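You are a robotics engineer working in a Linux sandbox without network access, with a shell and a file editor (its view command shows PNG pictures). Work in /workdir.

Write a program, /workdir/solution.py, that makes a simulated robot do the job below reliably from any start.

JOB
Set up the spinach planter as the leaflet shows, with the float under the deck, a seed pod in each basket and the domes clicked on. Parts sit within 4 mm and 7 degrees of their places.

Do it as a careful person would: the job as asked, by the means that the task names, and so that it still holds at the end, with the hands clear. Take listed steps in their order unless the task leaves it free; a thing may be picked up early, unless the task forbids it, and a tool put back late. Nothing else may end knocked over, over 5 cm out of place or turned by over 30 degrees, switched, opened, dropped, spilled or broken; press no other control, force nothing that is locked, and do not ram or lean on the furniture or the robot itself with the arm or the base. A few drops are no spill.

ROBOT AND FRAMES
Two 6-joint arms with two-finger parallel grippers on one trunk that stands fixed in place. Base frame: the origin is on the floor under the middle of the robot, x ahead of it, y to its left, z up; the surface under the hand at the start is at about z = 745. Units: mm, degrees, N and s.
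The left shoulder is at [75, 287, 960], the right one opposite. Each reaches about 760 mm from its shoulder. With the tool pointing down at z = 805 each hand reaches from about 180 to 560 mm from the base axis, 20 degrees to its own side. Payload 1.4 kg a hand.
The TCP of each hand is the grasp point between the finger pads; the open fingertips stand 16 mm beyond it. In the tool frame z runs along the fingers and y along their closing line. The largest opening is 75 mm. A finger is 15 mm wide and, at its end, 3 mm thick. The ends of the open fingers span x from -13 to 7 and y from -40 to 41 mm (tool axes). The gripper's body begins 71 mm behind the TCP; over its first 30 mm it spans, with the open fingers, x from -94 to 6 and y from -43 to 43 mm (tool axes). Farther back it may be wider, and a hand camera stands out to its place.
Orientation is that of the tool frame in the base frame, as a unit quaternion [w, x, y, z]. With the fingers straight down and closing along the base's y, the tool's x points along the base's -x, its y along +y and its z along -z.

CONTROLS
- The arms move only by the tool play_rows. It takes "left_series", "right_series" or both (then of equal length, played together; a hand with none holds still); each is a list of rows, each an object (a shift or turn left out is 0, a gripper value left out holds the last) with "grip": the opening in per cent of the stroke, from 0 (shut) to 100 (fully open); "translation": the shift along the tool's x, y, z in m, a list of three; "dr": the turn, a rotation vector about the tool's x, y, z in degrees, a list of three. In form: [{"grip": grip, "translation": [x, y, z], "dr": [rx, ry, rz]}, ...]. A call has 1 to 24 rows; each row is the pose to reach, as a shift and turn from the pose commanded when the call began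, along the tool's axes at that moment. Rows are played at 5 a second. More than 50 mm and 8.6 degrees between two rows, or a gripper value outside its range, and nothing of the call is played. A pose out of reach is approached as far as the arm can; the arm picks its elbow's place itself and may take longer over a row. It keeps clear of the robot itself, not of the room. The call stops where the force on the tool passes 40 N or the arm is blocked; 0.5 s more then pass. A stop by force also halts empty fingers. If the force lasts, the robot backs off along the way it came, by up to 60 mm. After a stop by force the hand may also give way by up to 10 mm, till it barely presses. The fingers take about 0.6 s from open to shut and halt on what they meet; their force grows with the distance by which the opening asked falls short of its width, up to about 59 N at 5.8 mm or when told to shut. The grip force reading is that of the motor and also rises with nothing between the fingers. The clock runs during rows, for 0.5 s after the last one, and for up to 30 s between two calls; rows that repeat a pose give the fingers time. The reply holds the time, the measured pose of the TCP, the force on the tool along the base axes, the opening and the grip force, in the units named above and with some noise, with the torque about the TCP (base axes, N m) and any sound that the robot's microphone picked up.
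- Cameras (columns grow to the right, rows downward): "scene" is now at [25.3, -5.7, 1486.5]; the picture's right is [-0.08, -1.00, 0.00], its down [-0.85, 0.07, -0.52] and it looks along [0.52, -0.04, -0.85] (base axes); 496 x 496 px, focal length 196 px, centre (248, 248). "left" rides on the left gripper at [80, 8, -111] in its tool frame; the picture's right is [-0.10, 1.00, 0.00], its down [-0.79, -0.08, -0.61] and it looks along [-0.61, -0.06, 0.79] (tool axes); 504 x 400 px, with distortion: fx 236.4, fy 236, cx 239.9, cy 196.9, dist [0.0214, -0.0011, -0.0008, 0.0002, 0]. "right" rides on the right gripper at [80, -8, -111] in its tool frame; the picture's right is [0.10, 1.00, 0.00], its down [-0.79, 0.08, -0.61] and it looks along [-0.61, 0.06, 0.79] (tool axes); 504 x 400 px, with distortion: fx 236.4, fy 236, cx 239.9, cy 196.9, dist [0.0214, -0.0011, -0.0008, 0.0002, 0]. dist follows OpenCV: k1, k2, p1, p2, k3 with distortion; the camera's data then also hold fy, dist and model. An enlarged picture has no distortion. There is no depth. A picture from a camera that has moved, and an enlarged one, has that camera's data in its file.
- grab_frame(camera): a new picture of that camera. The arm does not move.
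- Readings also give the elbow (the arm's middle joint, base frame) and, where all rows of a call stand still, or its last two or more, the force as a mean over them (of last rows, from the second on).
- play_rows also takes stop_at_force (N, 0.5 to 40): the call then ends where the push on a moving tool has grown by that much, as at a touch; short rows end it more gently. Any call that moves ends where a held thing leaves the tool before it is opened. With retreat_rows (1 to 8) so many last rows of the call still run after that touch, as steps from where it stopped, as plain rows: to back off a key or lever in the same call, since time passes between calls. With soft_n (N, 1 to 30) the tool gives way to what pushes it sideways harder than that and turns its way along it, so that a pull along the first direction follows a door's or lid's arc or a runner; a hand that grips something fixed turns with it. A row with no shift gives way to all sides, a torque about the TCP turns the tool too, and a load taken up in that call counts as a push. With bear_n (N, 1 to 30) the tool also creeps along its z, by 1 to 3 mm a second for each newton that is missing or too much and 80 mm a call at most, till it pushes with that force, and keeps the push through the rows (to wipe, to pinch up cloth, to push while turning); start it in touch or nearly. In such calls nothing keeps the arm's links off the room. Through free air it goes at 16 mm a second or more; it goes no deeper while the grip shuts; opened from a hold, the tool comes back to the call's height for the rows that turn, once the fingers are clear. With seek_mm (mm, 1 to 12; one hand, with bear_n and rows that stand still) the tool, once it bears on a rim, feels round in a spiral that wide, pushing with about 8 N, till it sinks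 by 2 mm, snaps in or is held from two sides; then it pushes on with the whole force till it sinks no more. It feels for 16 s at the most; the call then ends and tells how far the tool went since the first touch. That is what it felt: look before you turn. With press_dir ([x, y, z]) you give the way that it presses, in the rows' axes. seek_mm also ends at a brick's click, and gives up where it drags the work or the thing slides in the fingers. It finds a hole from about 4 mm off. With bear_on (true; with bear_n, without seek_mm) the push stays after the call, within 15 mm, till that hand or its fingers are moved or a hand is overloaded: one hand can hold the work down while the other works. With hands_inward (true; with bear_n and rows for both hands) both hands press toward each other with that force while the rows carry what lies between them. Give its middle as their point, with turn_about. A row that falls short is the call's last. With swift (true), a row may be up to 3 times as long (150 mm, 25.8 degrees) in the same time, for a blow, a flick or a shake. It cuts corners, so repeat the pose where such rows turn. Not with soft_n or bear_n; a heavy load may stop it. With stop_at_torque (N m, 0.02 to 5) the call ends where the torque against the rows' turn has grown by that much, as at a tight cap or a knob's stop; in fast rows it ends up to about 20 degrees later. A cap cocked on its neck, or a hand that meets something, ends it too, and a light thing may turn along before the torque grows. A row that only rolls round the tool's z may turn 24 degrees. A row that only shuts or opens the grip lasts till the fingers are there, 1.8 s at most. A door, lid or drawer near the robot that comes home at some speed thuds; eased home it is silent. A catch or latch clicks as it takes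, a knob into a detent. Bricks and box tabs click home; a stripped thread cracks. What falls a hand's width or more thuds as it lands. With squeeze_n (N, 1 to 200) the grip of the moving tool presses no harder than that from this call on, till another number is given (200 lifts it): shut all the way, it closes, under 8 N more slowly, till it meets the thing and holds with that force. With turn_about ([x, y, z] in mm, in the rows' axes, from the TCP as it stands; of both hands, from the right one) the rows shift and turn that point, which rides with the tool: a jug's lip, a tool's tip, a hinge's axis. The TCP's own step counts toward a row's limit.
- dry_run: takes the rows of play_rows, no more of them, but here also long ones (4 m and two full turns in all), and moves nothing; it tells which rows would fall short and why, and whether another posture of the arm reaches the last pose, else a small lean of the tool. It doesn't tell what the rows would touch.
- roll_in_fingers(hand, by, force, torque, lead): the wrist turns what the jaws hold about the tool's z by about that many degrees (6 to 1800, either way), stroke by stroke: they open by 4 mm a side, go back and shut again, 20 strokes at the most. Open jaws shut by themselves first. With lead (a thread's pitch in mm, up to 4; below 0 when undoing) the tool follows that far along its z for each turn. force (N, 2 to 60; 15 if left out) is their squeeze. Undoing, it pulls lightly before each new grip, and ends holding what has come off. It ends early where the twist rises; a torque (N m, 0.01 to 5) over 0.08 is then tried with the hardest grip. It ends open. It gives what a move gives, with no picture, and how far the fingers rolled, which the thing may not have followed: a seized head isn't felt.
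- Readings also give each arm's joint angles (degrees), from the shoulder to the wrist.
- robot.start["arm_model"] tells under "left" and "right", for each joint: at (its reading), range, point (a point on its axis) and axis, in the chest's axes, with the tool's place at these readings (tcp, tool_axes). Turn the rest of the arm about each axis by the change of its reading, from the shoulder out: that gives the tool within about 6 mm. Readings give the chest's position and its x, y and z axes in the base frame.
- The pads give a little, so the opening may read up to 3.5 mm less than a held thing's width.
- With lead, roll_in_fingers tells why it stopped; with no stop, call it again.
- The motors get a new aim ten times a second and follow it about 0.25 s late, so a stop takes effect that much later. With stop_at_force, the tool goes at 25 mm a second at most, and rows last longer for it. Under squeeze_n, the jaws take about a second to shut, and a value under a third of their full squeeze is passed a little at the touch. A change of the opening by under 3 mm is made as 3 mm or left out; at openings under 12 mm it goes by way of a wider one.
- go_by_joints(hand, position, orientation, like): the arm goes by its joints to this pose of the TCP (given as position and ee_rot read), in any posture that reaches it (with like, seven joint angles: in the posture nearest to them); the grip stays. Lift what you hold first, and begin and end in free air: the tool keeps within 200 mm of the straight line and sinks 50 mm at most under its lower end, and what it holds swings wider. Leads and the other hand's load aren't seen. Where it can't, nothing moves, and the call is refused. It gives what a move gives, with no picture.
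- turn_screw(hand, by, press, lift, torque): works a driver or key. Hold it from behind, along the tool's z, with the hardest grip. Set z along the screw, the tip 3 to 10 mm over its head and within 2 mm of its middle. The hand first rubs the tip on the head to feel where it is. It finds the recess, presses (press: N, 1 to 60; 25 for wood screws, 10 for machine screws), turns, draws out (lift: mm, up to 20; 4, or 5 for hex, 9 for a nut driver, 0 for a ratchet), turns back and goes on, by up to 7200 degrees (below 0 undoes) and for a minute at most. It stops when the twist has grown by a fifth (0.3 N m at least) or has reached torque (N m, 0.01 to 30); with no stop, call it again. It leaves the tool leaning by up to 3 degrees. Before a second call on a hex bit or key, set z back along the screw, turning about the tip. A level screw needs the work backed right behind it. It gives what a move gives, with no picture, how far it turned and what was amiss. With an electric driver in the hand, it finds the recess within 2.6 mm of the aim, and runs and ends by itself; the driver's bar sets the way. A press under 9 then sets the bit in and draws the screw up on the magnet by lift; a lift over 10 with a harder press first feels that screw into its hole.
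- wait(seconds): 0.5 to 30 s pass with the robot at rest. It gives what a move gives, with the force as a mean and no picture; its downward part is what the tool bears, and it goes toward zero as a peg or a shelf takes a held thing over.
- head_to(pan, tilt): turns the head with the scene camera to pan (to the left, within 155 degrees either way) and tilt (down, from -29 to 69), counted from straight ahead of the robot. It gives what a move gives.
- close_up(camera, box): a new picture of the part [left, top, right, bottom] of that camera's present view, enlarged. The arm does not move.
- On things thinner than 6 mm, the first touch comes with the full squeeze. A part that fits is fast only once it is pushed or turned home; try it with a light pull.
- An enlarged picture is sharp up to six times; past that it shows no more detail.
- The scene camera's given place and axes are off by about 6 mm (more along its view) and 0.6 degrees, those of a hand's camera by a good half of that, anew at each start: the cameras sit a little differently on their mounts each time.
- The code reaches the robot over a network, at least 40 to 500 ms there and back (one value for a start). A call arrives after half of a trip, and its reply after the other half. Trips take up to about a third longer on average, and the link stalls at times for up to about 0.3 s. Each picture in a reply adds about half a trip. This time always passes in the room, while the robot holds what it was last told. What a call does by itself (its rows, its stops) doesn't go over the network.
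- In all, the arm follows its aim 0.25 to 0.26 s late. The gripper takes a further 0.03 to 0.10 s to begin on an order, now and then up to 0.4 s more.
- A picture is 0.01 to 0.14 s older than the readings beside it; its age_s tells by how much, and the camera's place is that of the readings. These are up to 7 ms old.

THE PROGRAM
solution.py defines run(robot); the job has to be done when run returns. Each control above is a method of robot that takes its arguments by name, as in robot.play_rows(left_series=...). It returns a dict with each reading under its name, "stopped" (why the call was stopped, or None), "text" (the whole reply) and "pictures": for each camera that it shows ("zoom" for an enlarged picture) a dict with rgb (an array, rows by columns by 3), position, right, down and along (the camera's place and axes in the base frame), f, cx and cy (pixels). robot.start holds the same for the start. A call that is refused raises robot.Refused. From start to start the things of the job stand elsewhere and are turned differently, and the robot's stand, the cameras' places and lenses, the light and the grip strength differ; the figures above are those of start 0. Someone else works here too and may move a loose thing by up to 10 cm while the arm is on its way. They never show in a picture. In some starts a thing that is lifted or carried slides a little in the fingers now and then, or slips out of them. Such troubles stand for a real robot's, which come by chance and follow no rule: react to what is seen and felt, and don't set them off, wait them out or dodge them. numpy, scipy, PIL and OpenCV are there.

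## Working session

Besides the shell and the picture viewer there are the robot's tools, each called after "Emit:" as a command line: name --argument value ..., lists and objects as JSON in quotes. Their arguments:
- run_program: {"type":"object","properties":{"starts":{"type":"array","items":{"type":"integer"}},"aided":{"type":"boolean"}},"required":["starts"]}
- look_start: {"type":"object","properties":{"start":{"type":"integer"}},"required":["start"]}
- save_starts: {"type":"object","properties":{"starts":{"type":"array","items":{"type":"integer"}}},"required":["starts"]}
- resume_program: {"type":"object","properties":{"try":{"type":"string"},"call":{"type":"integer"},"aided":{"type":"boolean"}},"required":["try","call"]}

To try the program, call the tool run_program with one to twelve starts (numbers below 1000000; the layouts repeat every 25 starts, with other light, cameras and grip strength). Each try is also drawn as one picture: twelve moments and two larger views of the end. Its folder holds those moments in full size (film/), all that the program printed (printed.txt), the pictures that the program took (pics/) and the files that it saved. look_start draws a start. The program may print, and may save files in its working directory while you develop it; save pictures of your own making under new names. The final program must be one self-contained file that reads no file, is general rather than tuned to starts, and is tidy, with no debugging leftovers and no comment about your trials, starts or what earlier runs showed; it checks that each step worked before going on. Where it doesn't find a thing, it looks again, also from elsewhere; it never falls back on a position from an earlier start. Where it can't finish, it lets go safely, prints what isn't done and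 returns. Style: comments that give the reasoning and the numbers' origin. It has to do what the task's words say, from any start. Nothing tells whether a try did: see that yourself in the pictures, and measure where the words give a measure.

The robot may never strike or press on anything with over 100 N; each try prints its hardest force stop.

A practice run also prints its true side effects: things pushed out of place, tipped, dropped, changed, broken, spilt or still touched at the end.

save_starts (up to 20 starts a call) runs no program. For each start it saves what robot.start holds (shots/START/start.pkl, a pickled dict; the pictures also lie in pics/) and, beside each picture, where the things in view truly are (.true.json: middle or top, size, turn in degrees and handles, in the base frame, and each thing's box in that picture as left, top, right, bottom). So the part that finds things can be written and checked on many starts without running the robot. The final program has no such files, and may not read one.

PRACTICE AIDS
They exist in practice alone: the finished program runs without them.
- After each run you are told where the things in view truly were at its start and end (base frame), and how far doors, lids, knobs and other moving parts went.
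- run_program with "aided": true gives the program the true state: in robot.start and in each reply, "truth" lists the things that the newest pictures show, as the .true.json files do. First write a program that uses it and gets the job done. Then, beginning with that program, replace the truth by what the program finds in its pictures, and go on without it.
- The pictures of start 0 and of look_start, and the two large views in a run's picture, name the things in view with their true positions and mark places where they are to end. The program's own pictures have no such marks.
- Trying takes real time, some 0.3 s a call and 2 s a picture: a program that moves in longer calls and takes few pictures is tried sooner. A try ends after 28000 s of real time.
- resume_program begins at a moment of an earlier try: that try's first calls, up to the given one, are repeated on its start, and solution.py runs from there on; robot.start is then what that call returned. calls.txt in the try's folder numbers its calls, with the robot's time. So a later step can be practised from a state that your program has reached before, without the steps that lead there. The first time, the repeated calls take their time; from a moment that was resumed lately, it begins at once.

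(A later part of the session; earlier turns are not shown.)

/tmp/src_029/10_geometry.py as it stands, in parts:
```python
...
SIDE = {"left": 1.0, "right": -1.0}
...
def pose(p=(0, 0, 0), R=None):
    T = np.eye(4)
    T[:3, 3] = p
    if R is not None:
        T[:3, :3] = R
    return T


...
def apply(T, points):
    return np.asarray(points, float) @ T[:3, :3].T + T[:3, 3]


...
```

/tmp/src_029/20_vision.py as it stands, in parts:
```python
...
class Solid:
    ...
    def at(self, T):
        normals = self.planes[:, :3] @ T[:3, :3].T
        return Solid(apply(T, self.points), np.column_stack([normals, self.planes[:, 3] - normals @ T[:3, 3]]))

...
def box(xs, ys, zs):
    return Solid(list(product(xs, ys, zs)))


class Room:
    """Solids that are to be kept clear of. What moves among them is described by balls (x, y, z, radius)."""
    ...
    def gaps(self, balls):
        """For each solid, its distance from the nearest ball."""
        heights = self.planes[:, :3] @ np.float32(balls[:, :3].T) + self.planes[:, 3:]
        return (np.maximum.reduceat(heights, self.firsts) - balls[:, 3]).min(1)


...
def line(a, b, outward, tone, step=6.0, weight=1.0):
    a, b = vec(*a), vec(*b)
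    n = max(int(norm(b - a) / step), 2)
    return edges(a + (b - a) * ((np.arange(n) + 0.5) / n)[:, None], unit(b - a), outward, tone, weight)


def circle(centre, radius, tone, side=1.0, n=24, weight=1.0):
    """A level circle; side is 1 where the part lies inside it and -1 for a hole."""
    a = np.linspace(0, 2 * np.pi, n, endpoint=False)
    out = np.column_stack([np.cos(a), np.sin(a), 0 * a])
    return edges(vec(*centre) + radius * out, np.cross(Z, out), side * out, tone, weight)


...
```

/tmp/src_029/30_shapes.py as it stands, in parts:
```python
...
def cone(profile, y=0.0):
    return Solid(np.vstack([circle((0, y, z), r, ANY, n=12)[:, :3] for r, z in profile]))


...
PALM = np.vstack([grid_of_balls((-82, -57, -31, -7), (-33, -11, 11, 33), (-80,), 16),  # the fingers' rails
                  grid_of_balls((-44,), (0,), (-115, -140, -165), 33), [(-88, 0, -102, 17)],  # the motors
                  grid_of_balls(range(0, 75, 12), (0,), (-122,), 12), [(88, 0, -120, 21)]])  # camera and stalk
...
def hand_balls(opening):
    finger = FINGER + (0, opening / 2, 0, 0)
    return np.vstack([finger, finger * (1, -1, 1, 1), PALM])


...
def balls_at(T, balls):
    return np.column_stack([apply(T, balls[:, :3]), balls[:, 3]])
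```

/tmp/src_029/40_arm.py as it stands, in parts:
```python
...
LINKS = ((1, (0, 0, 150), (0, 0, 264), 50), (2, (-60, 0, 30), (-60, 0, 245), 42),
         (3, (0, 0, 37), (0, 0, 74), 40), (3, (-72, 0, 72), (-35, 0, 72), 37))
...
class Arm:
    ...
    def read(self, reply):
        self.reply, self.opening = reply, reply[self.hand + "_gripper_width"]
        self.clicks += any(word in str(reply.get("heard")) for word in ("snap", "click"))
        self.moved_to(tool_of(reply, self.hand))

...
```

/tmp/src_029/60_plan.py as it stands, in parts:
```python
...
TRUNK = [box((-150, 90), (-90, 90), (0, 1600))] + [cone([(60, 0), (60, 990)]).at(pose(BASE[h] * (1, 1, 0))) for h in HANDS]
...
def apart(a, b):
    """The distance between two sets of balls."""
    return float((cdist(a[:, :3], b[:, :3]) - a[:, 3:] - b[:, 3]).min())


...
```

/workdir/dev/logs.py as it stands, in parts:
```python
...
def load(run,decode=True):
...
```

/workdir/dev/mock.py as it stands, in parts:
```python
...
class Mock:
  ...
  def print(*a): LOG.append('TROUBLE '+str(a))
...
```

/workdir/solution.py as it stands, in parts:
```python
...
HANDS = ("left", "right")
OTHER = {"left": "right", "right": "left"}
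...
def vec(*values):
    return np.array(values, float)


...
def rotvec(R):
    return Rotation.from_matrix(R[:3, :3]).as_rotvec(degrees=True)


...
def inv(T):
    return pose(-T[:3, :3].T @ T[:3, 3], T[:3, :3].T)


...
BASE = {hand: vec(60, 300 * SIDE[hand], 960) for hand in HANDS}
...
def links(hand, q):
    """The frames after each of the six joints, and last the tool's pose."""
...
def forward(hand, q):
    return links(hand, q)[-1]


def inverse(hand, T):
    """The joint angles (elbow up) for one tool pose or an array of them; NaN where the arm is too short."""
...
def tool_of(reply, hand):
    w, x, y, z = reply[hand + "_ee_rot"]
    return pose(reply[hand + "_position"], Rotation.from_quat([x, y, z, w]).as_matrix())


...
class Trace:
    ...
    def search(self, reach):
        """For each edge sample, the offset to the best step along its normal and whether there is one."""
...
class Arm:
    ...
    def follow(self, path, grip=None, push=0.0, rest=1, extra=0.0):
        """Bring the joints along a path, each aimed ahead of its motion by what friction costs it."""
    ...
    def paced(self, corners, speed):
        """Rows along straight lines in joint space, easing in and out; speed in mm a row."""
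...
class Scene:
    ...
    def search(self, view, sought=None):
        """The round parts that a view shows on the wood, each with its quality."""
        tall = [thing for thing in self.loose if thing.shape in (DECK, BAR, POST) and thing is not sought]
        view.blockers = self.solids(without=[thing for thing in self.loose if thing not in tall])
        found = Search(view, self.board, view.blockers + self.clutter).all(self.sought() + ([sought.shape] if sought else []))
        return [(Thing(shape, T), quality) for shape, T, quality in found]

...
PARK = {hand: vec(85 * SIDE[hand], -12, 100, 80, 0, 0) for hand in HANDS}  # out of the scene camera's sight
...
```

```bash
cd /workdir; cat dev/harness.py | head -150; cat build.sh; grep -n "HAND_BACK\|def hand_balls\|def hand_solids" -A14 src/30_shapes.py | head -90
```

```text
# ---- development only: log every call for replay ----
import pickle as _pk, traceback as _tb, time as _time
np.set_printoptions(precision=1, suppress=True, linewidth=220, legacy='1.25')
_NAMES = {'net basket': 'basket', 'spinach seed pod': 'pod', 'grow dome': 'dome', 'water float': 'float', 'lamp post': 'post',
          'planter deck': 'deck', 'grow light bar': 'light bar', 'planter tank': 'tank'}
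_D = {}
_SH = {s.name: s for s in (DECK, BAR, BASKET, POD, DOME, FLOAT, POST)}
def _pack(r):
    r = dict(r)
    r['pictures'] = {c: dict(p, rgb=cv2.imencode('.png', p['rgb'], [cv2.IMWRITE_PNG_COMPRESSION, 1])[1]) for c, p in r.get('pictures', {}).items()}
    return r
class _Logged:
    def __init__(s, robot):
        s._r = robot; s.start = robot.start; s.Refused = robot.Refused
        if _STATE: s.start = dict(robot.start, pictures={h: robot.grab_frame(camera=h)['pictures'][h] for h in HANDS})
        s._f = open('log.pkl', 'wb'); _pk.dump(('start', {}, _pack(robot.start)), s._f); s.n = 0; s.truth = robot.start.get('truth'); s.last = None
    def __getattr__(s, name):
        f = getattr(s._r, name)
        def call(**k):
            s.n += 1
            try: r = f(**k)
            except s.Refused as e:
                _pk.dump((name, k, {'refused': str(e)}), s._f); s._f.flush(); note('REFUSED', name, e); raise
            _pk.dump((name, k, _pack(r)), s._f); s._f.flush()
            s.truth = r.get('truth', s.truth)
            if r.get('heard') or r.get('stopped'): note('HEARD', r.get('heard'), r.get('stopped'))
            for a in _D['job'].arms.values() if s.truth and 'M' in _D else ():
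                if a.held and name == 'play_rows':
                    q = inverse(a.hand, tool_of(r, a.hand)); T = a.model(q); t, c = _nearest(a.held.shape, T @ a.held.pose)
                    if t:
                        now = np.r_[apply(inv(T) @ _D['M'], t['centre'])]
                        if s.last is not None and s.last[0] is a and s.last[2] == s.n - 1 and 4.5 < norm(now - s.last[1]) and norm(now) < 80 + 100 * (a.held.shape is POST): note('SLIDE', a.held.shape.name, now - s.last[1], t['centre'], t['tilt'])
                        s.last = a, now, s.n
                elif a.held and s.last: s.last = s.last[0], s.last[1], s.n
            return r
        return call
def note(*a):
    _D['out'].write('[%d] %s\n' % (_D['R'].n, ' '.join(str(x) for x in a).replace('array', ''))); _D['out'].flush()
def keep(tag, view, shape, T, arm=None):
    sc = _D.get('scene')
    _pk.dump(dict(n=_D['R'].n, tag=tag, pose=view.pose, shape=shape.name, T=T, tool=arm and arm.tool, opening=arm and arm.opening, M=_D.get('M'),
                  blockers=[(s.points, s.planes) for s in view.blockers], fingers=[(s.points, s.planes) for s in view.fingers], tank=sc and sc.tank, board=sc and hasattr(sc, 'board') and sc.board.pose,
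                  held=arm and arm.held and arm.held.pose, doubt=arm and arm.held_doubt, fitted=sc and [(t.shape.name, t.pose) for t in sc.fitted]), _D['keep']); _D['keep'].flush()
def _truths(name):
    return [t for t in _D['R'].truth or [] if _NAMES.get(t['name'], t['name']) == name or name in t['name']]
def dev_frame(sc):
    _D['scene'] = sc
    d = _truths('deck')
    if d: _D['true_tank'] = pose(vec(d[0]['centre'][0] - 100, d[0]['centre'][1], 757)); _D['M'] = sc.tank @ inv(_D['true_tank'])
def _nearest(shape, T):
    c = apply(T, (0, 0, {TANK: 35}.get(shape) or shape.height / 2))
    ts = _truths(shape.name)
    if not ts or 'M' not in _D: return None, c
    return min(ts, key=lambda t: norm(apply(_D['M'], t['centre']) - c)), c
def off_truth(shape, T):
    t, c = _nearest(shape, T)
    head = '%s@%s t%.0f' % (shape.name, c.round(), angle(T[:3, 2], Z))
    return head if t is None else head + ' ERR %s t%s' % (c - apply(_D['M'], t['centre']), t.get('tilt'))
def in_tank(shape, T):
    t, c = _nearest(shape, T)
    return None if t is None else (apply(inv(_D['scene'].tank) @ _D['M'], t['centre']), t.get('tilt'), t.get('yaw'))
def dev_trace(e):
    if not isinstance(e, Trouble): note('PRINT', _tb.format_exc()[-400:])
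_STATE = _STATES = None
_ONLY = None
def dev_skip(job, seat):
    k = _D['i'] = _D.get('i', -1) + 1
    if _STATE and k < _D['k']: return True
    if _ONLY and not _ONLY(job, k, seat): return True
    sc = job.scene; th = lambda t: (t.shape.name, t.pose)
    st = dict(k=k, n0=_D.get('n0', 0), n=_D['R'].n + _D.get('n0', 0), tank=sc.tank, tank_then=sc.tank_then, loose=[th(t) for t in sc.loose], fitted=[th(t) for t in sc.fitted], holder=sc.holder.pose, board=sc.board.pose,
              clutter=[s.points for s in sc.clutter], M=_D.get('M'), true_tank=_D.get('true_tank'), correction=sc.head.correction, wanted=[s.name for s in sc.wanted],
              last_seen={s.name: T for s, T in sc.last_seen.items()},
              arms={h: {n: getattr(a, n) for n in ('errors', 'covariance', 'aim', 'load', 'base_angle', 'mount', 'q')} for h, a in job.arms.items()})
    _pk.dump(st, open('state%02d.pkl' % k, 'wb'))
    note('=====', k, seat.shape.name, 'cpu', round(_time.process_time()))
def dev_start(job):
    _D['job'] = job
    if not _STATE: return False
    import base64
    st = _pk.loads(base64.b64decode(_STATE)); S = _SH
    sc = job.scene = Scene.__new__(Scene); sc.left = []
    _D.update(scene=sc, k=st['k'], n0=st['n'], true_tank=st['true_tank'])
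    if st['M'] is not None: _D['M'] = st['M']
    sc.tank = st['tank']; sc.tank_then = st.get('tank_then', st['tank']); sc.loose = [Thing(S[n], T) for n, T in st['loose']]; sc.fitted = [Thing(S[n], T) for n, T in st['fitted']]
    sc.holder = Thing(HOLDER, st['holder']); sc.clutter = [Solid(p) for p in st['clutter']]
    sc.wanted = [S[n] for n in st['wanted']]; sc.last_seen = {S[n]: T for n, T in st['last_seen'].items()}
    sc.board = Board.__new__(Board); sc.board.pose = st['board']
    sc.board.solids = [box((0, 2000), (-2000, 2000), (0, BENCH_Z)), box(*zip(-BOARD_HALF, BOARD_HALF), (-20, 0)).at(sc.board.pose)]
    sc.head = Head.__new__(Head); sc.head.robot = job.robot; sc.head.correction = st['correction']
    sc.head.whole = View(job.robot.grab_frame(camera='scene')['pictures']['scene']); sc.head.whole.pose = st['correction'] @ sc.head.whole.given
    for h, a in job.arms.items(): a.__dict__.update(st['arms'][h])
    return True
_run = run
def run(robot):
    import builtins
    global _STATE
    if _STATES: _STATE = _STATES[min(_STATES, key=lambda c: abs(c - robot.start['clock']))]
    _D.update(out=open('out.txt', 'w'), keep=open('keep.pkl', 'wb'), R=_Logged(robot)); lines = []
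    def _print(*a):
        lines.append(' '.join(str(x) for x in a)); note('PRINT', lines[-1])
    globals()['print'] = _print
    try: _run(_D['R'])
    except Exception: _print(_tb.format_exc()[-500:])
    builtins.print('\n'.join(lines)[-600:])
#!/bin/bash
# build.sh exp.py  -> dev build with an experiment's run(); build.sh dev -> full program with log; build.sh final
cd /workdir
case $1 in
 final) cat src/*.py | grep -v '# dev$' | sed 's/  # final$//' > solution.py;;
 dev) cat src/*.py dev/harness.py | grep -v '# final$' > solution.py;;
 *) cat src/*.py dev/harness.py "$@" | grep -v '# final$' > solution.py;;
esac
python3 -m py_compile solution.py && wc -l solution.py; date
299:HAND_BACK = [box((-104, -8), (-36, 36), (-200, -100)), box((-8, 108), (-24, 24), (-142, -100))]
300-
301-
302-@lru_cache
303:def hand_balls(opening):
304-    finger = FINGER + (0, opening / 2, 0, 0)
305-    return np.vstack([finger, finger * (1, -1, 1, 1), PALM])
306-
307-
308:def hand_solids(opening):
309-    """The fingers and the palm, a little too large, for what they hide."""
310-    fingers = [Solid([(x, s * (opening / 2 + y), z + 1) for z, back, thick in zip(FINGER_Z, FINGER_BACK, FINGER_THICKNESS)
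311-                      for x in (back - 1, 7.5) for y in (-1.2, thick + 1.5)]) for s in (-1, 1)]
312-    return fingers + [box((-96, 9), (-65, 65), (-100, -60))]
313-
314-
315-def balls_at(T, balls):
316-    return np.column_stack([apply(T, balls[:, :3]), balls[:, 3]])
```

```bash
cd /workdir; cat dev/state.py; cat dev/seg.sh; cat dev/ev.sh; ls runs | tail -30
```

```text
exec(open('/workdir/dev/kept.py').read())
def note(*a): pass
def keep(*a): pass
def off_truth(*a): return ''
def restore(run,k):
    st=pickle.load(open('/workdir/runs/%s/state%02d.pkl'%(run,k),'rb')); S=SHAPES
    class R: start=pickle.load(open('/workdir/shots/2/start.pkl','rb'))
    job=Job(R); sc=job.scene=Scene.__new__(Scene); sc.left=[]
    sc.tank = st['tank']; sc.loose = [Thing(S[n], T) for n, T in st['loose']]; sc.fitted = [Thing(S[n], T) for n, T in st['fitted']]
    sc.holder = Thing(HOLDER, st['holder']); sc.clutter = [Solid(p) for p in st['clutter']]
    sc.wanted = [S[n] for n in st['wanted']]; sc.last_seen = {S[n]: T for n, T in st['last_seen'].items()}
    sc.board = Board.__new__(Board); sc.board.pose = st['board']
    sc.board.solids = [box((0, 2000), (-2000, 2000), (0, BENCH_Z)), box(*zip(-BOARD_HALF, BOARD_HALF), (-20, 0)).at(sc.board.pose)]
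    for h, a in job.arms.items(): a.__dict__.update(st['arms'][h])
    return job,list(zip(range(k+1),job.seats()))[-1][1]
#!/bin/bash
# seg.sh RUN FROM TO [exclude] [width]
f=/workdir/runs/$1/out.txt
awk -F'[][]' -v a=$2 -v b=$3 '$2>=a && $2<=b' $f | grep -v -E "settle|fingers|hole|trace|route${4:+|$4}" | sed -e 's/  */ /g' -e 's/\[ /[/g' -e 's/-0\. /0 /g' -e 's/\. / /g' -e 's/\.\]/]/g' -e 's/ slid .*\] \([a-z ]*@\)/ \1/' | cut -c1-${5:-150}
#!/bin/bash
# ev.sh RUN [pattern] [width]: events of a run, repeats folded
f=/workdir/runs/$1/out.txt
grep -E "${2:-PRINT|HEARD|MOVED|TAKEN|=====}" $f | grep -E '^\[' | sed -e 's/; trying again//' -e 's/ cpu [0-9]*//' -e 's/===== /#/' -e 's/  */ /g' -e 's/\[ /[/g' -e 's/PRINT //' -e 's/HEARD //' -e 's/the \([a-z ]*\) ended \(.*\) mm above and \(.*\) mm beside its place/\1 +\2\/\3/' -e 's/no place for the hands to pass the/nopass/' -e 's/ in the fingers//' -e 's/TAKEN as slid .*ERR/slid/' -e 's/snap None/snap/' -e 's/Not done.*//' | cut -c1-${3:-90} | awk '{k=$0; sub(/^\[[0-9]+\] /,"",k); if(k!=p) printf "%s | ", $0; p=k} END{print ""}' | sed -e 's/\(\[[0-9]*\] #[0-9]* [a-z]* | \)\+\(\[[0-9]*\] #\)/\2/g'
022_start9
023_start1
023_start11
023_start3
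023_start4
023_start5
023_start6
024_start25
024_start27
024_start29
024_start32
024_start33
024_start34
024_start35
024_start37
025_start50
025_start51
025_start53
025_start54
025_start56
025_start62
026_start50
027_start62
028_start50
029_start13
029_start14
029_start15
029_start16
029_start17
029_start18
```

```bash
cd /workdir; cat > /tmp/probe.py <<'EOF'
def run(robot):
    import time, pickle
    rng=np.random.default_rng(1); out=[]
    q0={h:inverse(h,tool_of(robot.start,h)) for h in HANDS}
    def dry(h,path):
        s=inv(forward(h,q0[h])); rows=[]
        for q in path:
            D=s@forward(h,q); rows.append({"translation":(D[:3,3]/1000).tolist(),"dr":rotvec(D).tolist()})
        try: r=robot.dry_run(**{h+"_series":rows})
        except robot.Refused as e: return 'REFUSED '+str(e)
        return r['text']
    t=time.time()
    for h,g in (('left',[-16,-3,156,29,-1,-89]),('right',[40,-27,170,-9,32,25]),('left',[0,0,90,60,0,0])):
        print(h,g,q0[h].round()); print(dry(h,np.linspace(q0[h],vec(*g),25)[1:])[:2500])
    print(time.time()-t)
EOF
cat src/*.py /tmp/probe.py | grep -v '# dev$' > solution.py; python3 -m py_compile solution.py
```

```text
(no output)
```

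Emit:
run_program --starts '[0]' --aided true

```text
start 0: the program ran to its end; ended at 0 s after 3 calls; force stops 0; side effects: none; picture: runs/030_start0/film.png
truly, at the start (base frame, mm): water float middle [438.0, -433.0, 792.0], turned 54.0 degrees; planter deck middle [466.0, -30.0, 775.0], turned -90.0 degrees; net basket middle [419.0, 388.0, 772.0], turned 54.0 degrees; spinach seed pod middle [572.0, 224.0, 788.0], turned -98.0 degrees; net basket middle [373.0, 297.0, 784.0], turned 168.0 degrees; spinach seed pod middle [608.0, 366.0, 776.0], turned -117.0 degrees; net basket middle [343.0, 195.0, 784.0], turned -90.0 degrees; spinach seed pod middle [339.0, 361.0, 776.0], turned -12.0 degrees; net basket middle [437.0, 196.0, 784.0], turned 77.0 degrees; spinach seed pod middle [279.0, 240.0, 776.0], turned -165.0 degrees; lamp post middle [566.0, -278.0, 857.0], turned -90.0 degrees; lamp post middle [566.0, -352.0, 857.0], turned -90.0 degrees; grow light bar middle [580.0, -3.0, 776.0], turned 89.0 degrees; grow dome middle [432.0, -291.0, 774.0], turned 20.0 degrees; grow dome middle [325.0, -444.0, 762.0], turned 106.0 degrees; grow dome middle [326.0, -339.0, 774.0], turned 171.0 degrees
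truly, at the end (base frame, mm): water float middle [438.0, -433.0, 792.0], turned 54.0 degrees; planter deck middle [466.0, -30.0, 775.0], turned -90.0 degrees; net basket middle [419.0, 388.0, 772.0], turned 54.0 degrees; spinach seed pod middle [572.0, 224.0, 788.0], turned -98.0 degrees; net basket middle [373.0, 297.0, 784.0], turned 168.0 degrees; spinach seed pod middle [608.0, 366.0, 776.0], turned -117.0 degrees; net basket middle [343.0, 195.0, 784.0], turned -90.0 degrees; spinach seed pod middle [339.0, 361.0, 776.0], turned -12.0 degrees; net basket middle [437.0, 196.0, 784.0], turned 77.0 degrees; spinach seed pod middle [279.0, 240.0, 776.0], turned -165.0 degrees; lamp post middle [566.0, -278.0, 857.0], turned -90.0 degrees; lamp post middle [566.0, -352.0, 857.0], turned -90.0 degrees; grow light bar middle [580.0, -3.0, 776.0], turned 89.0 degrees; grow dome middle [432.0, -291.0, 774.0], turned 20.0 degrees; grow dome middle [325.0, -444.0, 762.0], turned 106.0 degrees; grow dome middle [326.0, -339.0, 774.0], turned 171.0 degrees
left [-16, -3, 156, 29, -1, -89] [-42.  13.  85.  81.   0. -42.]
left hand would fall short: row 23, 24 (row 23: the arm would meet the robot's body; short by 15.0 mm and 4.0 degrees; no clear posture reaches the last pose from here)
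right [40, -27, 170, -9, 32, 25] [28.  9. 90. 81. -0. 27.]
right hand would fall short: row 23, 24 (row 23: the arm would meet the robot's body; short by 7.0 mm and 2.0 degrees; no clear posture reaches the last pose from here; it does with the tool turned by [-6.0, 10.0, -9.0] degrees about the base axes)
left [0, 0, 90, 60, 0, 0] [-42.  13.  85.  81.   0. -42.]
every row is in reach
0.7240054607391357
```

```bash
cd /workdir; cat > /tmp/probe.py <<'EOF'
def run(robot):
    import time, pickle, re
    rng=np.random.default_rng(1); out=[]
    arms={h:Arm(robot,h) for h in HANDS}
    def dry(h,path):
        s=inv(forward(h,arms[h].aim)); rows=[]
        for q in path:
            D=s@forward(h,q); rows.append({"translation":(D[:3,3]/1000).tolist(),"dr":rotvec(D).tolist()})
        try: r=robot.dry_run(**{h+"_series":rows})
        except robot.Refused as e: return None,'REFUSED '+str(e)
        m=re.search(r'row (\d+)',r['text'])
        return (int(m.group(1))-1 if m else None), r['text']
    for h,N in (('left',500),('right',300)):
        o=arms[OTHER[h]]; o.follow(o.paced([o.q,PARK[o.hand]],40))
        a=arms[h]; a.follow(a.paced([a.q,vec(0,0,90,60,0,0)],40))
        n=0
        while n<N:
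            g=rng.uniform((-100,-60,100,-86,-86,-116),(100,70,174,86,86,116))
            T=forward(h,g); w=links(h,g)[4][:3,3]
            if T[2,3]<740 or T[0,3]<60: continue
            near=min(np.hypot(*(T[:2,3]-BASE[h][:2])),np.hypot(*T[:2,3])-60)
            if near>230 and rng.random()<0.9: continue
            if (w-BASE[h])[:2]@vec(np.cos(np.radians(g[0])),np.sin(np.radians(g[0])))<20: continue
            n+=1
            path=np.linspace(a.aim,g,25)[1:]
            k,t=dry(h,path)
            if k is not None and k>0:
                path=np.vstack([np.linspace(a.aim,path[k-1],13)[1:],np.linspace(path[k-1],path[k],13)[1:]]); k,t=dry(h,path)
            out.append((h,path,k,t))
    pickle.dump(out,open('probe.pkl','wb'))
EOF
cat src/*.py /tmp/probe.py | grep -v '# dev$' > solution.py; python3 -m py_compile solution.py
```

```text
(no output)
```

Emit:
run_program --starts '[0]' --aided true

```text
start 0: the program ran to its end; ended at 181 s after 1143 calls; force stops 0; side effects: none; picture: runs/031_start0/film.png
truly, at the start (base frame, mm): water float middle [438.0, -433.0, 792.0], turned 54.0 degrees; planter deck middle [466.0, -30.0, 775.0], turned -90.0 degrees; net basket middle [419.0, 388.0, 772.0], turned 54.0 degrees; spinach seed pod middle [572.0, 224.0, 788.0], turned -98.0 degrees; net basket middle [373.0, 297.0, 784.0], turned 168.0 degrees; spinach seed pod middle [608.0, 366.0, 776.0], turned -117.0 degrees; net basket middle [343.0, 195.0, 784.0], turned -90.0 degrees; spinach seed pod middle [339.0, 361.0, 776.0], turned -12.0 degrees; net basket middle [437.0, 196.0, 784.0], turned 77.0 degrees; spinach seed pod middle [279.0, 240.0, 776.0], turned -165.0 degrees; lamp post middle [566.0, -278.0, 857.0],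 turned -90.0 degrees; lamp post middle [566.0, -352.0, 857.0], turned -90.0 degrees; grow light bar middle [580.0, -3.0, 776.0], turned 89.0 degrees; grow dome middle [432.0, -291.0, 774.0], turned 20.0 degrees; grow dome middle [325.0, -444.0, 762.0], turned 106.0 degrees; grow dome middle [326.0, -339.0, 774.0], turned 171.0 degrees
truly, at the end (base frame, mm): water float middle [438.0, -433.0, 792.0], turned 54.0 degrees; planter deck middle [466.0, -30.0, 775.0], turned -90.0 degrees; net basket middle [419.0, 388.0, 772.0], turned 54.0 degrees; spinach seed pod middle [572.0, 224.0, 788.0], turned -98.0 degrees; net basket middle [373.0, 297.0, 784.0], turned 168.0 degrees; spinach seed pod middle [608.0, 366.0, 776.0], turned -117.0 degrees; net basket middle [343.0, 195.0, 784.0], turned -90.0 degrees; spinach seed pod middle [339.0, 361.0, 776.0], turned -12.0 degrees; net basket middle [437.0, 196.0, 784.0], turned 77.0 degrees; spinach seed pod middle [279.0, 240.0, 776.0], turned -165.0 degrees; lamp post middle [566.0, -278.0, 857.0], turned -90.0 degrees; lamp post middle [566.0, -352.0, 857.0], turned -90.0 degrees; grow light bar middle [580.0, -3.0, 776.0], turned 89.0 degrees; grow dome middle [432.0, -291.0, 774.0], turned 20.0 degrees; grow dome middle [325.0, -444.0, 762.0], turned 106.0 degrees; grow dome middle [326.0, -339.0, 774.0], turned 171.0 degrees
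```

```bash
cd /workdir; cat > /tmp/pr1.py <<'EOF'
exec(open('/workdir/dev/state.py').read())
import re,collections
np.set_printoptions(precision=0,suppress=True,linewidth=200)
out=pickle.load(open('runs/031_start0/probe.pkl','rb'))
c=collections.Counter()
for h,path,k,t in out:
    m=re.search(r'\(row \d+: ([^;]*)',t); c[h,m.group(1) if m else t[:30]]+=1
print(c)
B=[(h,path[k]) for h,path,k,t in out if k is not None and 'body' in t.split(';')[0]]
room=Room(TRUNK)
for h,q in B[:0]:
    T=forward(h,q); print(h,q,T[:3,3],T[:3,2]*100)
def mygap(h,q):
    T=forward(h,q); F=links(h,q)
    hb=balls_at(T,hand_balls(75))
    lb=np.vstack([balls_at(F[k], np.linspace((*a, r), (*b, r), 5)) for k, a, b, r in LINKS])
    return hb,lb
G=[]
for h,q in B:
    hb,lb=mygap(h,q)
    G.append([Room([s]).gaps(hb).min() for s in TRUNK]+[Room([s]).gaps(lb[5:]).min() for s in TRUNK]+[apart(hb,lb[:5])])
G=np.array(G); print(len(G)); print(np.percentile(G.min(1),[0,5,25,50,75,95,100])); print(collections.Counter(G.argmin(1)))
for (h,q),g in list(zip(B,G))[::6]:
    T=forward(h,q); print(h[0],q,T[:3,3],T[:3,2]*100,g)
print(PALM)
EOF
python3 /tmp/pr1.py
```

```text
Counter({('left', 'every row is in reach'): 293, ('left', "the arm would meet the robot's body"): 199, ('right', 'every row is in reach'): 181, ('right', "the arm would meet the robot's body"): 111, ('left', 'joint 6 at its end (1 is at the shoulder)'): 5, ('right', 'joint 4 at its end (1 is at the shoulder)'): 4, ('right', 'joint 6 at its end (1 is at the shoulder)'): 3, ('left', 'joint 4 at its end (1 is at the shoulder)'): 2, ('left', 'the arm would meet the other arm'): 1, ('right', 'the arm is stretched'): 1})
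310
[-116.  -32.   -2.   22.   47.   75.  111.]
Counter({np.int64(1): 122, np.int64(2): 68, np.int64(3): 49, np.int64(0): 33, np.int64(6): 17, np.int64(4): 13, np.int64(5): 8})
l [ 45. -21. 131.  80.  71.  47.] [ 247.  279. 1028.] [ 62. -71. -32.] [152.   7. 513. 149.  76. 467.  50.]
l [-47. -47. 166.  10.  44.   6.] [112.  82. 915.] [-12. -88. -45.] [-20.  -0. 296.  51.  14. 395. 138.]
l [ -5.  43. 146.  12.  62. -68.] [209. 120. 800.] [-25. -86. -44.] [ 74.  80. 368. 148.  94. 514. 109.]
l [  1. -31. 140.  71.  -2. -65.] [179. 266. 924.] [   2.    3. -100.] [ 72.   7. 408. 167.  62. 484. 106.]
l [-42.  19. 134.  37.   8.  42.] [210. 174. 786.] [-22.   0. -97.] [ 74.  91. 339.  56. 120. 348. 156.]
l [ 44.  14. 127.  62.  12.   3.] [194. 385. 863.] [-12. -40. -91.] [258.  38. 599. 270. 117. 605.  49.]
l [ -1.  43. 116.  76.  12.  61.] [194. 302. 822.] [-80. -20. -57.] [140.  43. 488. 193. 157. 545. 124.]
l [-58.  38. 116.  65. -29.  14.] [226. 200. 832.] [ 11.  73. -68.] [ 73.  93. 287.  60. 145. 246.  61.]
l [ 41.  33. 151.  29.  68. -24.] [247. 249. 854.] [ 45. -83. -31.] [132.  23. 487. 279.  68. 619.  68.]
l [ 38. -28. 151.  60.  26.  44.] [161. 321. 876.] [ 23. -37. -90.] [186.  -9. 524. 140.  33. 462.  97.]
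l [ -1.  -7. 148.  52. -25.  91.] [201. 407. 866.] [-21.  42. -88.] [174.  28. 528. 165.  67. 493. 120.]
l [ -9.  39. 159. -27.  69. -44.] [187. 113. 803.] [ -8. -93. -36.] [ 69.  27. 349. 138.  67. 498. 132.]
l [-58.  26. 132. -23.   5. -19.] [265. -73. 794.] [ 31. -64. -70.] [ 60. 201. 203.  38. 119. 246. 213.]
l [-61.   6. 142.  16. -23.   9.] [241. 120. 818.] [ 46.  -3. -89.] [ 58.  57. 287.  19.  93. 258. 156.]
l [ 16.  40. 126.  59.   5. -75.] [203. 284. 782.] [-65. -27. -71.] [181.  43. 495. 239. 154. 611. 151.]
l [-100.  -14.  126.   53.  -78.  -58.] [ 174.   54. 1035.] [ 95. -23. -20.] [ -53.  109.  235. -116.  117.  218.  158.]
l [ 46.  15. 135.  54.  19. -31.] [208. 346. 843.] [ -4. -50. -87.] [219.  55. 566. 278. 107. 613.  80.]
l [-33.  -3. 163.  63. -66.  98.] [221. 398. 936.] [ 26.  92. -30.] [126. -13. 460.  88.  -3. 435.  89.]
l [ 75.  18. 136.  46.  39. -74.] [242. 451. 856.] [ 54. -41. -73.] [317.  95. 670. 330. 115. 647. 149.]
l [ 10. -39. 143.  59. -48. -51.] [182. 423. 956.] [  7.  76. -64.] [169.   8. 503. 150.  65. 480. 120.]
l [ 25. -45. 134.  66.  39.  20.] [217. 272. 999.] [ 56. -43. -71.] [137.  22. 491. 111. 113. 457.  44.]
l [ 37.  16. 142.  39.  22.   4.] [202. 334. 803.] [  1. -45. -89.] [204.  -1. 558. 263.  97. 604. 102.]
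l [-27.  -7. 137.  63. -47. -34.] [229. 332. 919.] [ 20.  72. -66.] [115.  -3. 448.  89.  98. 428.  78.]
l [  8.  19. 129.  64. -25.  43.] [191. 418. 869.] [-54.  35. -76.] [212.  70. 575. 193. 129. 548.  91.]
l [-38.  14. 124.  67. -11.  -6.] [193. 229. 877.] [-22.  42. -88.] [ 77.  42. 386.  74. 120. 364.  36.]
l [ 57.  37. 116.  72.  26.  -5.] [208. 387. 855.] [  1. -78. -63.] [274.  74. 625. 374. 141. 713.  38.]
l [ 43.   2. 142.  57.  34.  31.] [188. 319. 864.] [ 17. -61. -78.] [188. -10. 536. 234.  90. 561.  86.]
l [-79.   3. 137.  61. -69. -28.] [233. 184. 944.] [ 90.  30. -33.] [-23.  -3. 300. -32. 103. 234.  73.]
l [-30. -38. 154.  48.  -1. -88.] [187. 178. 885.] [ 26. -13. -96.] [  9.  30. 339.  85.  22. 434. 118.]
l [-69.   2. 140.  57. -38. -79.] [176. 191. 852.] [ 48.  46. -75.] [ 11.  56. 326.  -2.  92. 266. 127.]
l [-45.  31. 136.  12. -53. -19.] [313. 224. 775.] [ 57.  56. -60.] [ 92.  69. 355.  85. 133. 331. 184.]
l [-26.  33. 147.  28. -48.  82.] [260. 373. 804.] [  5.  81. -59.] [108.  49. 454. 101.  89. 436. 145.]
l [  1.  27. 137.  65.  42. -39.] [172. 170. 884.] [-54. -68. -49.] [ 88.  48. 396. 172. 107. 537.  67.]
l [ -0.   5. 154.  23.  13.   4.] [195. 266. 780.] [ -3. -22. -97.] [128. -29. 479. 168.  62. 508. 141.]
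r [-49.  10. 138.  59. -39. -29.] [ 199. -326.  868.] [ 24.  68. -69.] [200. 552.  -4. 268. 599. 102.  77.]
r [  3.  11. 139.  55. -56. -29.] [ 185. -168.  885.] [-28.  82. -51.] [ 79. 391.  -5. 158. 509.  97.  92.]
r [-42.  24. 165. -29. -77. -47.] [ 287. -298.  804.] [ 71.  67. -21.] [174. 535.  41. 268. 604.  47. 153.]
r [ 20.   5. 138.  61.  -2. -88.] [ 204. -288.  843.] [-39. -11. -91.] [ 98. 442.  40. 108. 458. 106. 126.]
r [ 61.  -7. 148.  35.  54. 102.] [ 257. -166.  864.] [ 73. -35. -59.] [ 25. 308.  97.  18. 293.  80. 140.]
r [-38.  12. 142.  21. -49. -21.] [ 296. -338.  825.] [ 50.  57. -66.] [209. 581.  43. 256. 594.  88. 164.]
r [ 16.  -8. 163.  17.  18. -82.] [ 244. -342.  805.] [ 21. -25. -94.] [125. 479.  49. 120. 477.  40. 137.]
r [ 33.  36. 142.  33.  39. -35.] [ 224. -342.  788.] [  1. -75. -66.] [108. 426.  46. 101. 402. 102. 102.]
r [ 72.  26. 132.  75.  51. -50.] [ 248. -212.  924.] [ 58. -72. -37.] [  8. 304.  63.  -8. 244. 122.  97.]
r [ 44.  16. 134.  76.  56.  52.] [ 219. -311.  915.] [ 28. -88. -39.] [ 91. 386.  -3.  56. 350. 114.  73.]
r [  64.  -33.  139.   73.   12. -104.] [ 189. -208.  942.] [ 19.  -8. -98.] [ 39. 372.   4.  13. 334.  66. 104.]
r [ 42.  14. 133.  53.   2. -52.] [ 209. -223.  829.] [-22. -25. -94.] [ 65. 366.  64.  62. 347. 108. 132.]
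r [ 27. -46. 148.  60.  -2.  38.] [ 157. -216.  915.] [ 27.  17. -95.] [ 78. 418.   5.  95. 449.  52.  76.]
r [ 37. -27. 141.  58.  59.  46.] [ 253. -312.  962.] [ 58. -64. -51.] [ 81. 429.   7.  73. 397.  59. 118.]
r [ 16.  -5. 142.  43.  26.   2.] [ 237. -325.  862.] [ 12. -43. -90.] [136. 485.  -4. 121. 476.  93.  88.]
r [ 41.  42. 110.  61. -11. -24.] [ 201. -158.  788.] [-53. -21. -82.] [ 69. 318. 114. 127. 345. 164.  99.]
r [-36. -41. 151.  68. -47.  34.] [ 194. -226.  960.] [ 44.  58. -68.] [115. 439.   4. 107. 442.  26.  37.]
r [ -6.  -5. 148.  32.   7.   6.] [ 231. -335.  823.] [  9. -14. -99.] [180. 521.  -7. 174. 501.  76. 120.]
[[ -82.  -33.  -80.   16.]
 [ -82.  -11.  -80.   16.]
 [ -82.   11.  -80.   16.]
 [ -82.   33.  -80.   16.]
 [ -57.  -33.  -80.   16.]
 [ -57.  -11.  -80.   16.]
 [ -57.   11.  -80.   16.]
 [ -57.   33.  -80.   16.]
 [ -31.  -33.  -80.   16.]
 [ -31.  -11.  -80.   16.]
 [ -31.   11.  -80.   16.]
 [ -31.   33.  -80.   16.]
 [  -7.  -33.  -80.   16.]
 [  -7.  -11.  -80.   16.]
 [  -7.   11.  -80.   16.]
 [  -7.   33.  -80.   16.]
 [ -44.    0. -115.   33.]
 [ -44.    0. -140.   33.]
 [ -44.    0. -165.   33.]
 [ -88.    0. -102.   17.]
 [   0.    0. -122.   12.]
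 [  12.    0. -122.   12.]
 [  24.    0. -122.   12.]
 [  36.    0. -122.   12.]
 [  48.    0. -122.   12.]
 [  60.    0. -122.   12.]
 [  72.    0. -122.   12.]
 [  88.    0. -120.   21.]]
```

```bash
cd /workdir; cat > /tmp/pr2.py <<'EOF'
exec(open('/workdir/dev/state.py').read())
import re,collections
import matplotlib; matplotlib.use('Agg'); import matplotlib.pyplot as plt
out=pickle.load(open('runs/031_start0/probe.pkl','rb'))
B=[(h,path[k]) for h,path,k,t in out if k is not None and 'body' in t.split(';')[0]]
Fr=[(h,q) for h,path,k,t in out for q in (path[-12::3] if k is None else path[max(k-3,0):k:2])]
pts={'tcp':(6,(0,0,0)),'cam':(6,(80,0,-111)),'body':(6,(-44,0,-80)),'wrist':(4,(0,0,0)),'w3':(3,(0,0,0)),'motor':(3,(-72,0,72))}
fig,ax=plt.subplots(2,3,figsize=(18,12))
for a,(n,(k,p)) in zip(ax.flat,pts.items()):
    for S,c,s in ((Fr,'g',4),(B,'r',8)):
        P=np.array([apply(links(h,q)[k],p)*(1,SIDE[h],1) for h,q in S]); a.scatter(P[:,1],P[:,0],c=c,s=s)
    a.set_title(n); a.set_aspect('equal'); a.set_xlim(-150,600); a.set_ylim(-50,400); a.grid()
plt.tight_layout(); plt.savefig('/tmp/pr.png',dpi=70)
EOF
python3 /tmp/pr2.py
```

```text
Traceback (most recent call last):
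  File "/tmp/pr2.py", line 3, in <module>
    import matplotlib; matplotlib.use('Agg'); import matplotlib.pyplot as plt
    ^^^^^^^^^^^^^^^^^
ModuleNotFoundError: No module named 'matplotlib'
```

View /tmp/pr.png

```text
The path /tmp/pr.png does not exist. Please provide a valid path.
```

```bash
cd /workdir; cat > /tmp/pr2.py <<'EOF'
exec(open('/workdir/dev/state.py').read())
out=pickle.load(open('runs/031_start0/probe.pkl','rb'))
B=[(h,path[k]) for h,path,k,t in out if k is not None and 'body' in t.split(';')[0]]
Fr=[(h,q) for h,path,k,t in out for q in (path[-12::3] if k is None else path[max(k-3,0):k:2])]
pts={'tcp':(6,(0,0,0)),'cam':(6,(80,0,-111)),'body':(6,(-44,0,-80)),'wrist':(4,(0,0,0)),'w3':(3,(0,0,0)),'motor':(3,(-72,0,72))}
ims=[]
for n,(k,p) in pts.items():
    im=np.full((360,600,3),255,np.uint8)
    f=lambda x,y:(int((y+150)*0.8),int(360-(x+50)*0.8))
    for x in range(0,400,100): cv2.line(im,f(x,-150),f(x,600),(220,220,220))
    for y in range(-100,600,100): cv2.line(im,f(-50,y),f(400,y),(220,220,220))
    for S,c,s in ((Fr,(0,170,0),1),(B,(0,0,255),2)):
        for h,q in S:
            P=apply(links(h,q)[k],p)*(1,SIDE[h],1); cv2.circle(im,f(*P[:2]),s,c,-1)
    cv2.putText(im,n,(5,15),0,.6,(0,0,0)); ims.append(im)
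cv2.imwrite('/tmp/pr.png',np.vstack([np.hstack(ims[i:i+2]) for i in (0,2,4)]))
EOF
python3 /tmp/pr2.py
```

```text
(no output)
```

View /tmp/pr.png

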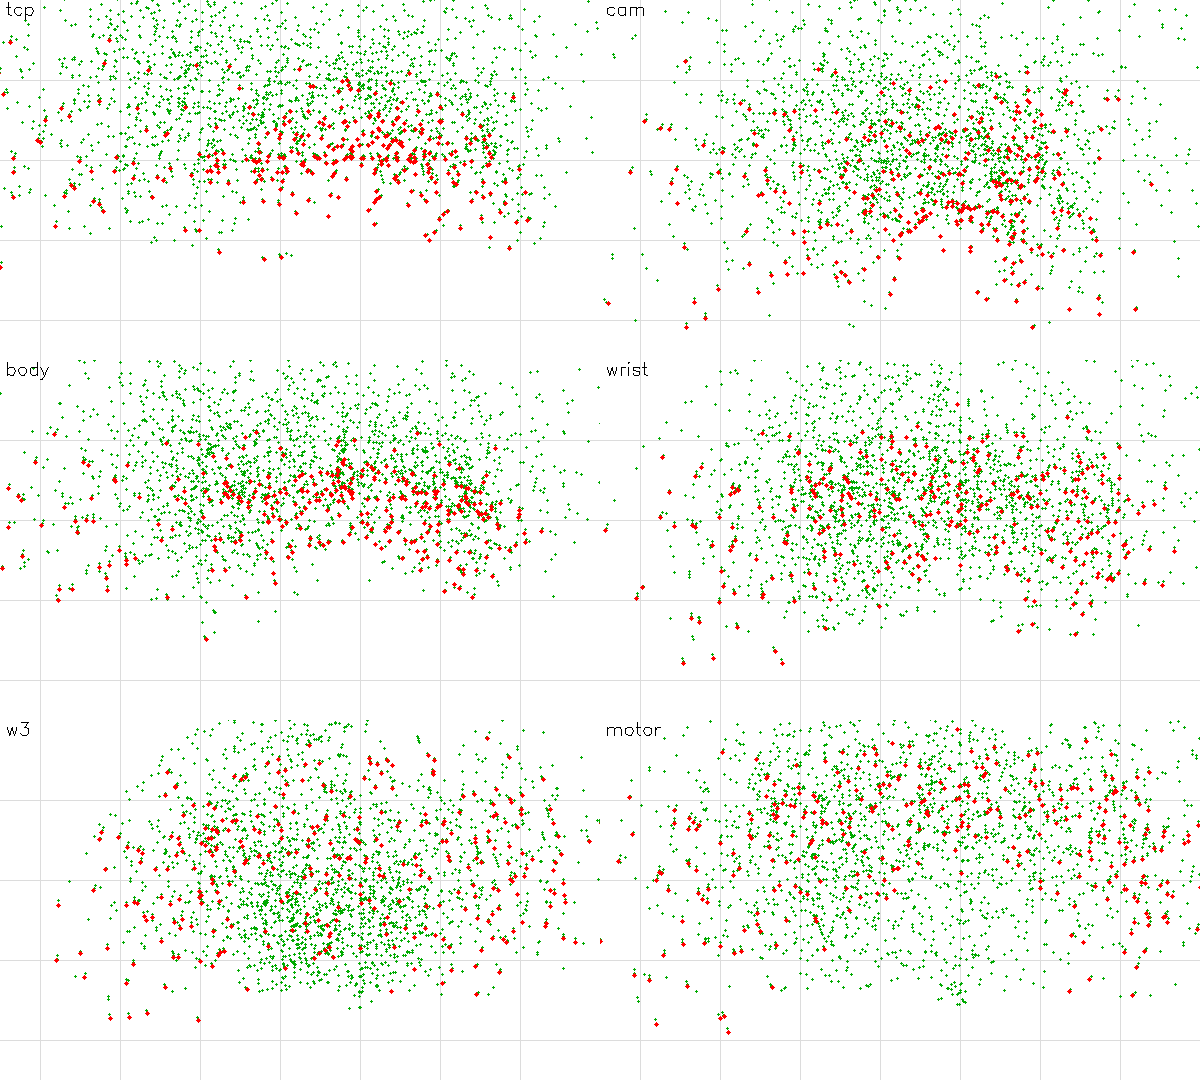

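```bash
cd /workdir; cat > /tmp/pr3.py <<'EOF'
exec(open('/workdir/dev/state.py').read())
np.set_printoptions(precision=0,suppress=True,linewidth=200)
out=pickle.load(open('runs/031_start0/probe.pkl','rb'))
B=[(h,path[k]) for h,path,k,t in out if k is not None and 'body' in t.split(';')[0]]
Fr=[(h,q) for h,path,k,t in out for q in (path[-12::3] if k is None else path[max(k-3,0):k:2])]
def bl(h,q):
    T=forward(h,q); F=links(h,q)
    return np.vstack([balls_at(T,hand_balls(75))]+[balls_at(F[k], np.linspace((*a, r), (*b, r), 5)) for k, a, b, r in LINKS[1:]])*(1,SIDE[h],1,1)
bb=np.array([bl(*s) for s in B]); ff=np.array([bl(*s) for s in Fr])
# occupancy picture (x,z) for y bands: voxels touched by free postures
ims=[]
for y0,y1 in ((-60,60),(60,160),(160,240),(240,360),(360,440),(440,560)):
    im=np.full((500,400,3),255,np.uint8)
    f=lambda x,z:(int(x+50),int(1200-z))
    for b in ff.reshape(-1,4):
        if y0<b[1]<y1: cv2.circle(im,f(b[0],b[2]),int(b[3]),(0,170,0),-1)
    for x in range(0,400,50): cv2.line(im,f(x,700),f(x,1200),(150,150,150))
    for z in range(700,1200,50): cv2.line(im,f(-50,z),f(400,z),(150,150,150))
    cv2.putText(im,'%d..%d'%(y0,y1),(5,15),0,.6,(0,0,0)); ims.append(im)
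cv2.imwrite('/tmp/pr.png',np.vstack([np.hstack(ims[i:i+3]) for i in (0,3)]))
EOF
python3 /tmp/pr3.py
```

```text
(no output)
```

View /tmp/pr.png

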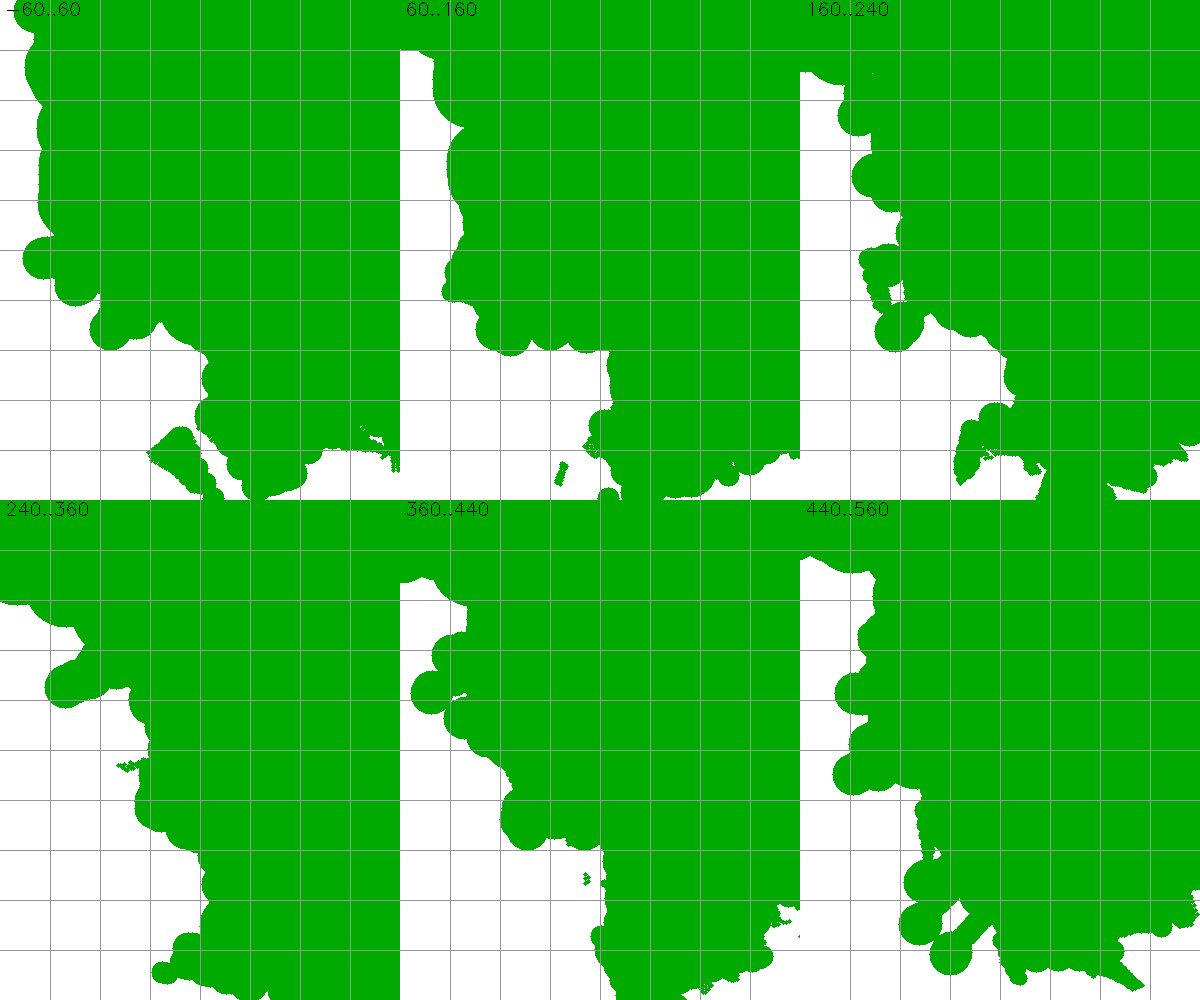

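```bash
cd /workdir; cat > /tmp/pr4.py <<'EOF'
exec(open('/workdir/dev/state.py').read())
np.set_printoptions(precision=0,suppress=True,linewidth=200)
out=pickle.load(open('runs/031_start0/probe.pkl','rb'))
B=[(h,path[k]) for h,path,k,t in out if k is not None and 'body' in t.split(';')[0]]
Fr=[(h,q) for h,path,k,t in out for q in (path[-12::3] if k is None else path[max(k-3,0):k:2])]
Q=np.load('/tmp/Q.npy'); print(Q.shape, Q[0])
def bl(h,q):
    T=forward(h,q); F=links(h,q)
    return np.vstack([balls_at(T,hand_balls(75))]+[balls_at(F[k], np.linspace((*a, r), (*b, r), 5)) for k, a, b, r in LINKS])
bb=[bl(*s) for s in B]; ff=[bl(*s) for s in Fr]
qq=[bl('left' if r[6]>0 else 'right',r[:6]) for r in Q[::7]]
for X0,H,W,R in ((160,850,450,60),(170,860,470,70),(175,865,480,70),(180,870,480,75),(185,875,480,80)):
    body=[box((-150, 90), (-90, 90), (0, 1600)),box((-150,X0),(-W,W),(0,H))] + [cone([(R, 0), (R, 990)]).at(pose(BASE[h] * (1, 1, 0))) for h in HANDS]
    room=Room(body)
    g=np.array([room.gaps(b).min() for b in bb]); f=np.array([room.gaps(b).min() for b in ff]); u=np.array([room.gaps(b).min() for b in qq])
    print(X0,H,W,R,np.percentile(g,[5,25,50,75,90,95,100]),(g>1.5).sum(),(f<1.5).mean().round(3),(u<1.5).sum(),(u<10).sum(),(u<22).sum(),len(u))
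    if X0==175:
        for (h,q),x,b in zip(B,g,bb):
            if x>1.5: T=forward(h,q); print(h[0],q,T[:3,3],round(x),room.gaps(b).argmin(), 'self',round(apart(b[:-20],b[-20:-15])), round(apart(b[:-20],b[-15:-10])))
EOF
python3 /tmp/pr4.py
```

```text
(30994, 7) [-9.  4. 96. 80. -0. -9.  1.]
160 850 450 60 [-37.  -8.  -1.   3.   7.   9.  27.] 107 0.181 7 35 127 4428
170 860 470 70 [-42. -18. -10.  -6.  -2.  -0.  27.] 13 0.285 12 41 300 4428
175 865 480 70 [-47. -20. -14. -10.  -6.  -2.  27.] 10 0.296 16 45 302 4428
l [ 45. -21. 131.  80.  71.  47.] [ 247.  279. 1028.] 7 2 self 50 -1
l [ 68. -19. 136.  75.  33.  36.] [161. 365. 935.] 10 2 self 44 0
l [-36.  -4. 141.  68. -58.  -6.] [222. 352. 952.] 21 2 self 13 0
l [ 50. -17. 135.  73.  28.  27.] [176. 344. 932.] 20 2 self 34 0
l [ 25. -45. 134.  66.  39.  20.] [217. 272. 999.] 22 2 self 44 0
r [ 40. -47. 133.  74.  63.  24.] [ 216. -353. 1048.] 23 3 self 26 0
r [-20. -42. 135.  77.  34.  35.] [ 125. -399.  975.] 22 3 self 35 0
r [ -9. -28. 139.  58.  54.   4.] [ 172. -454.  981.] 17 3 self 42 0
r [-71. -23. 141.  67.   3.  36.] [ 109. -393.  903.] 8 3 self 61 0
r [-58. -19. 141.  60. -43.   7.] [ 223. -341.  939.] 27 3 self 30 0
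180 870 480 75 [-48. -25. -19. -14. -10.  -6.  27.] 10 0.304 19 46 368 4428
185 875 480 80 [-49. -29. -23. -19. -15.  -9.  24.] 9 0.31 22 53 421 4428
```

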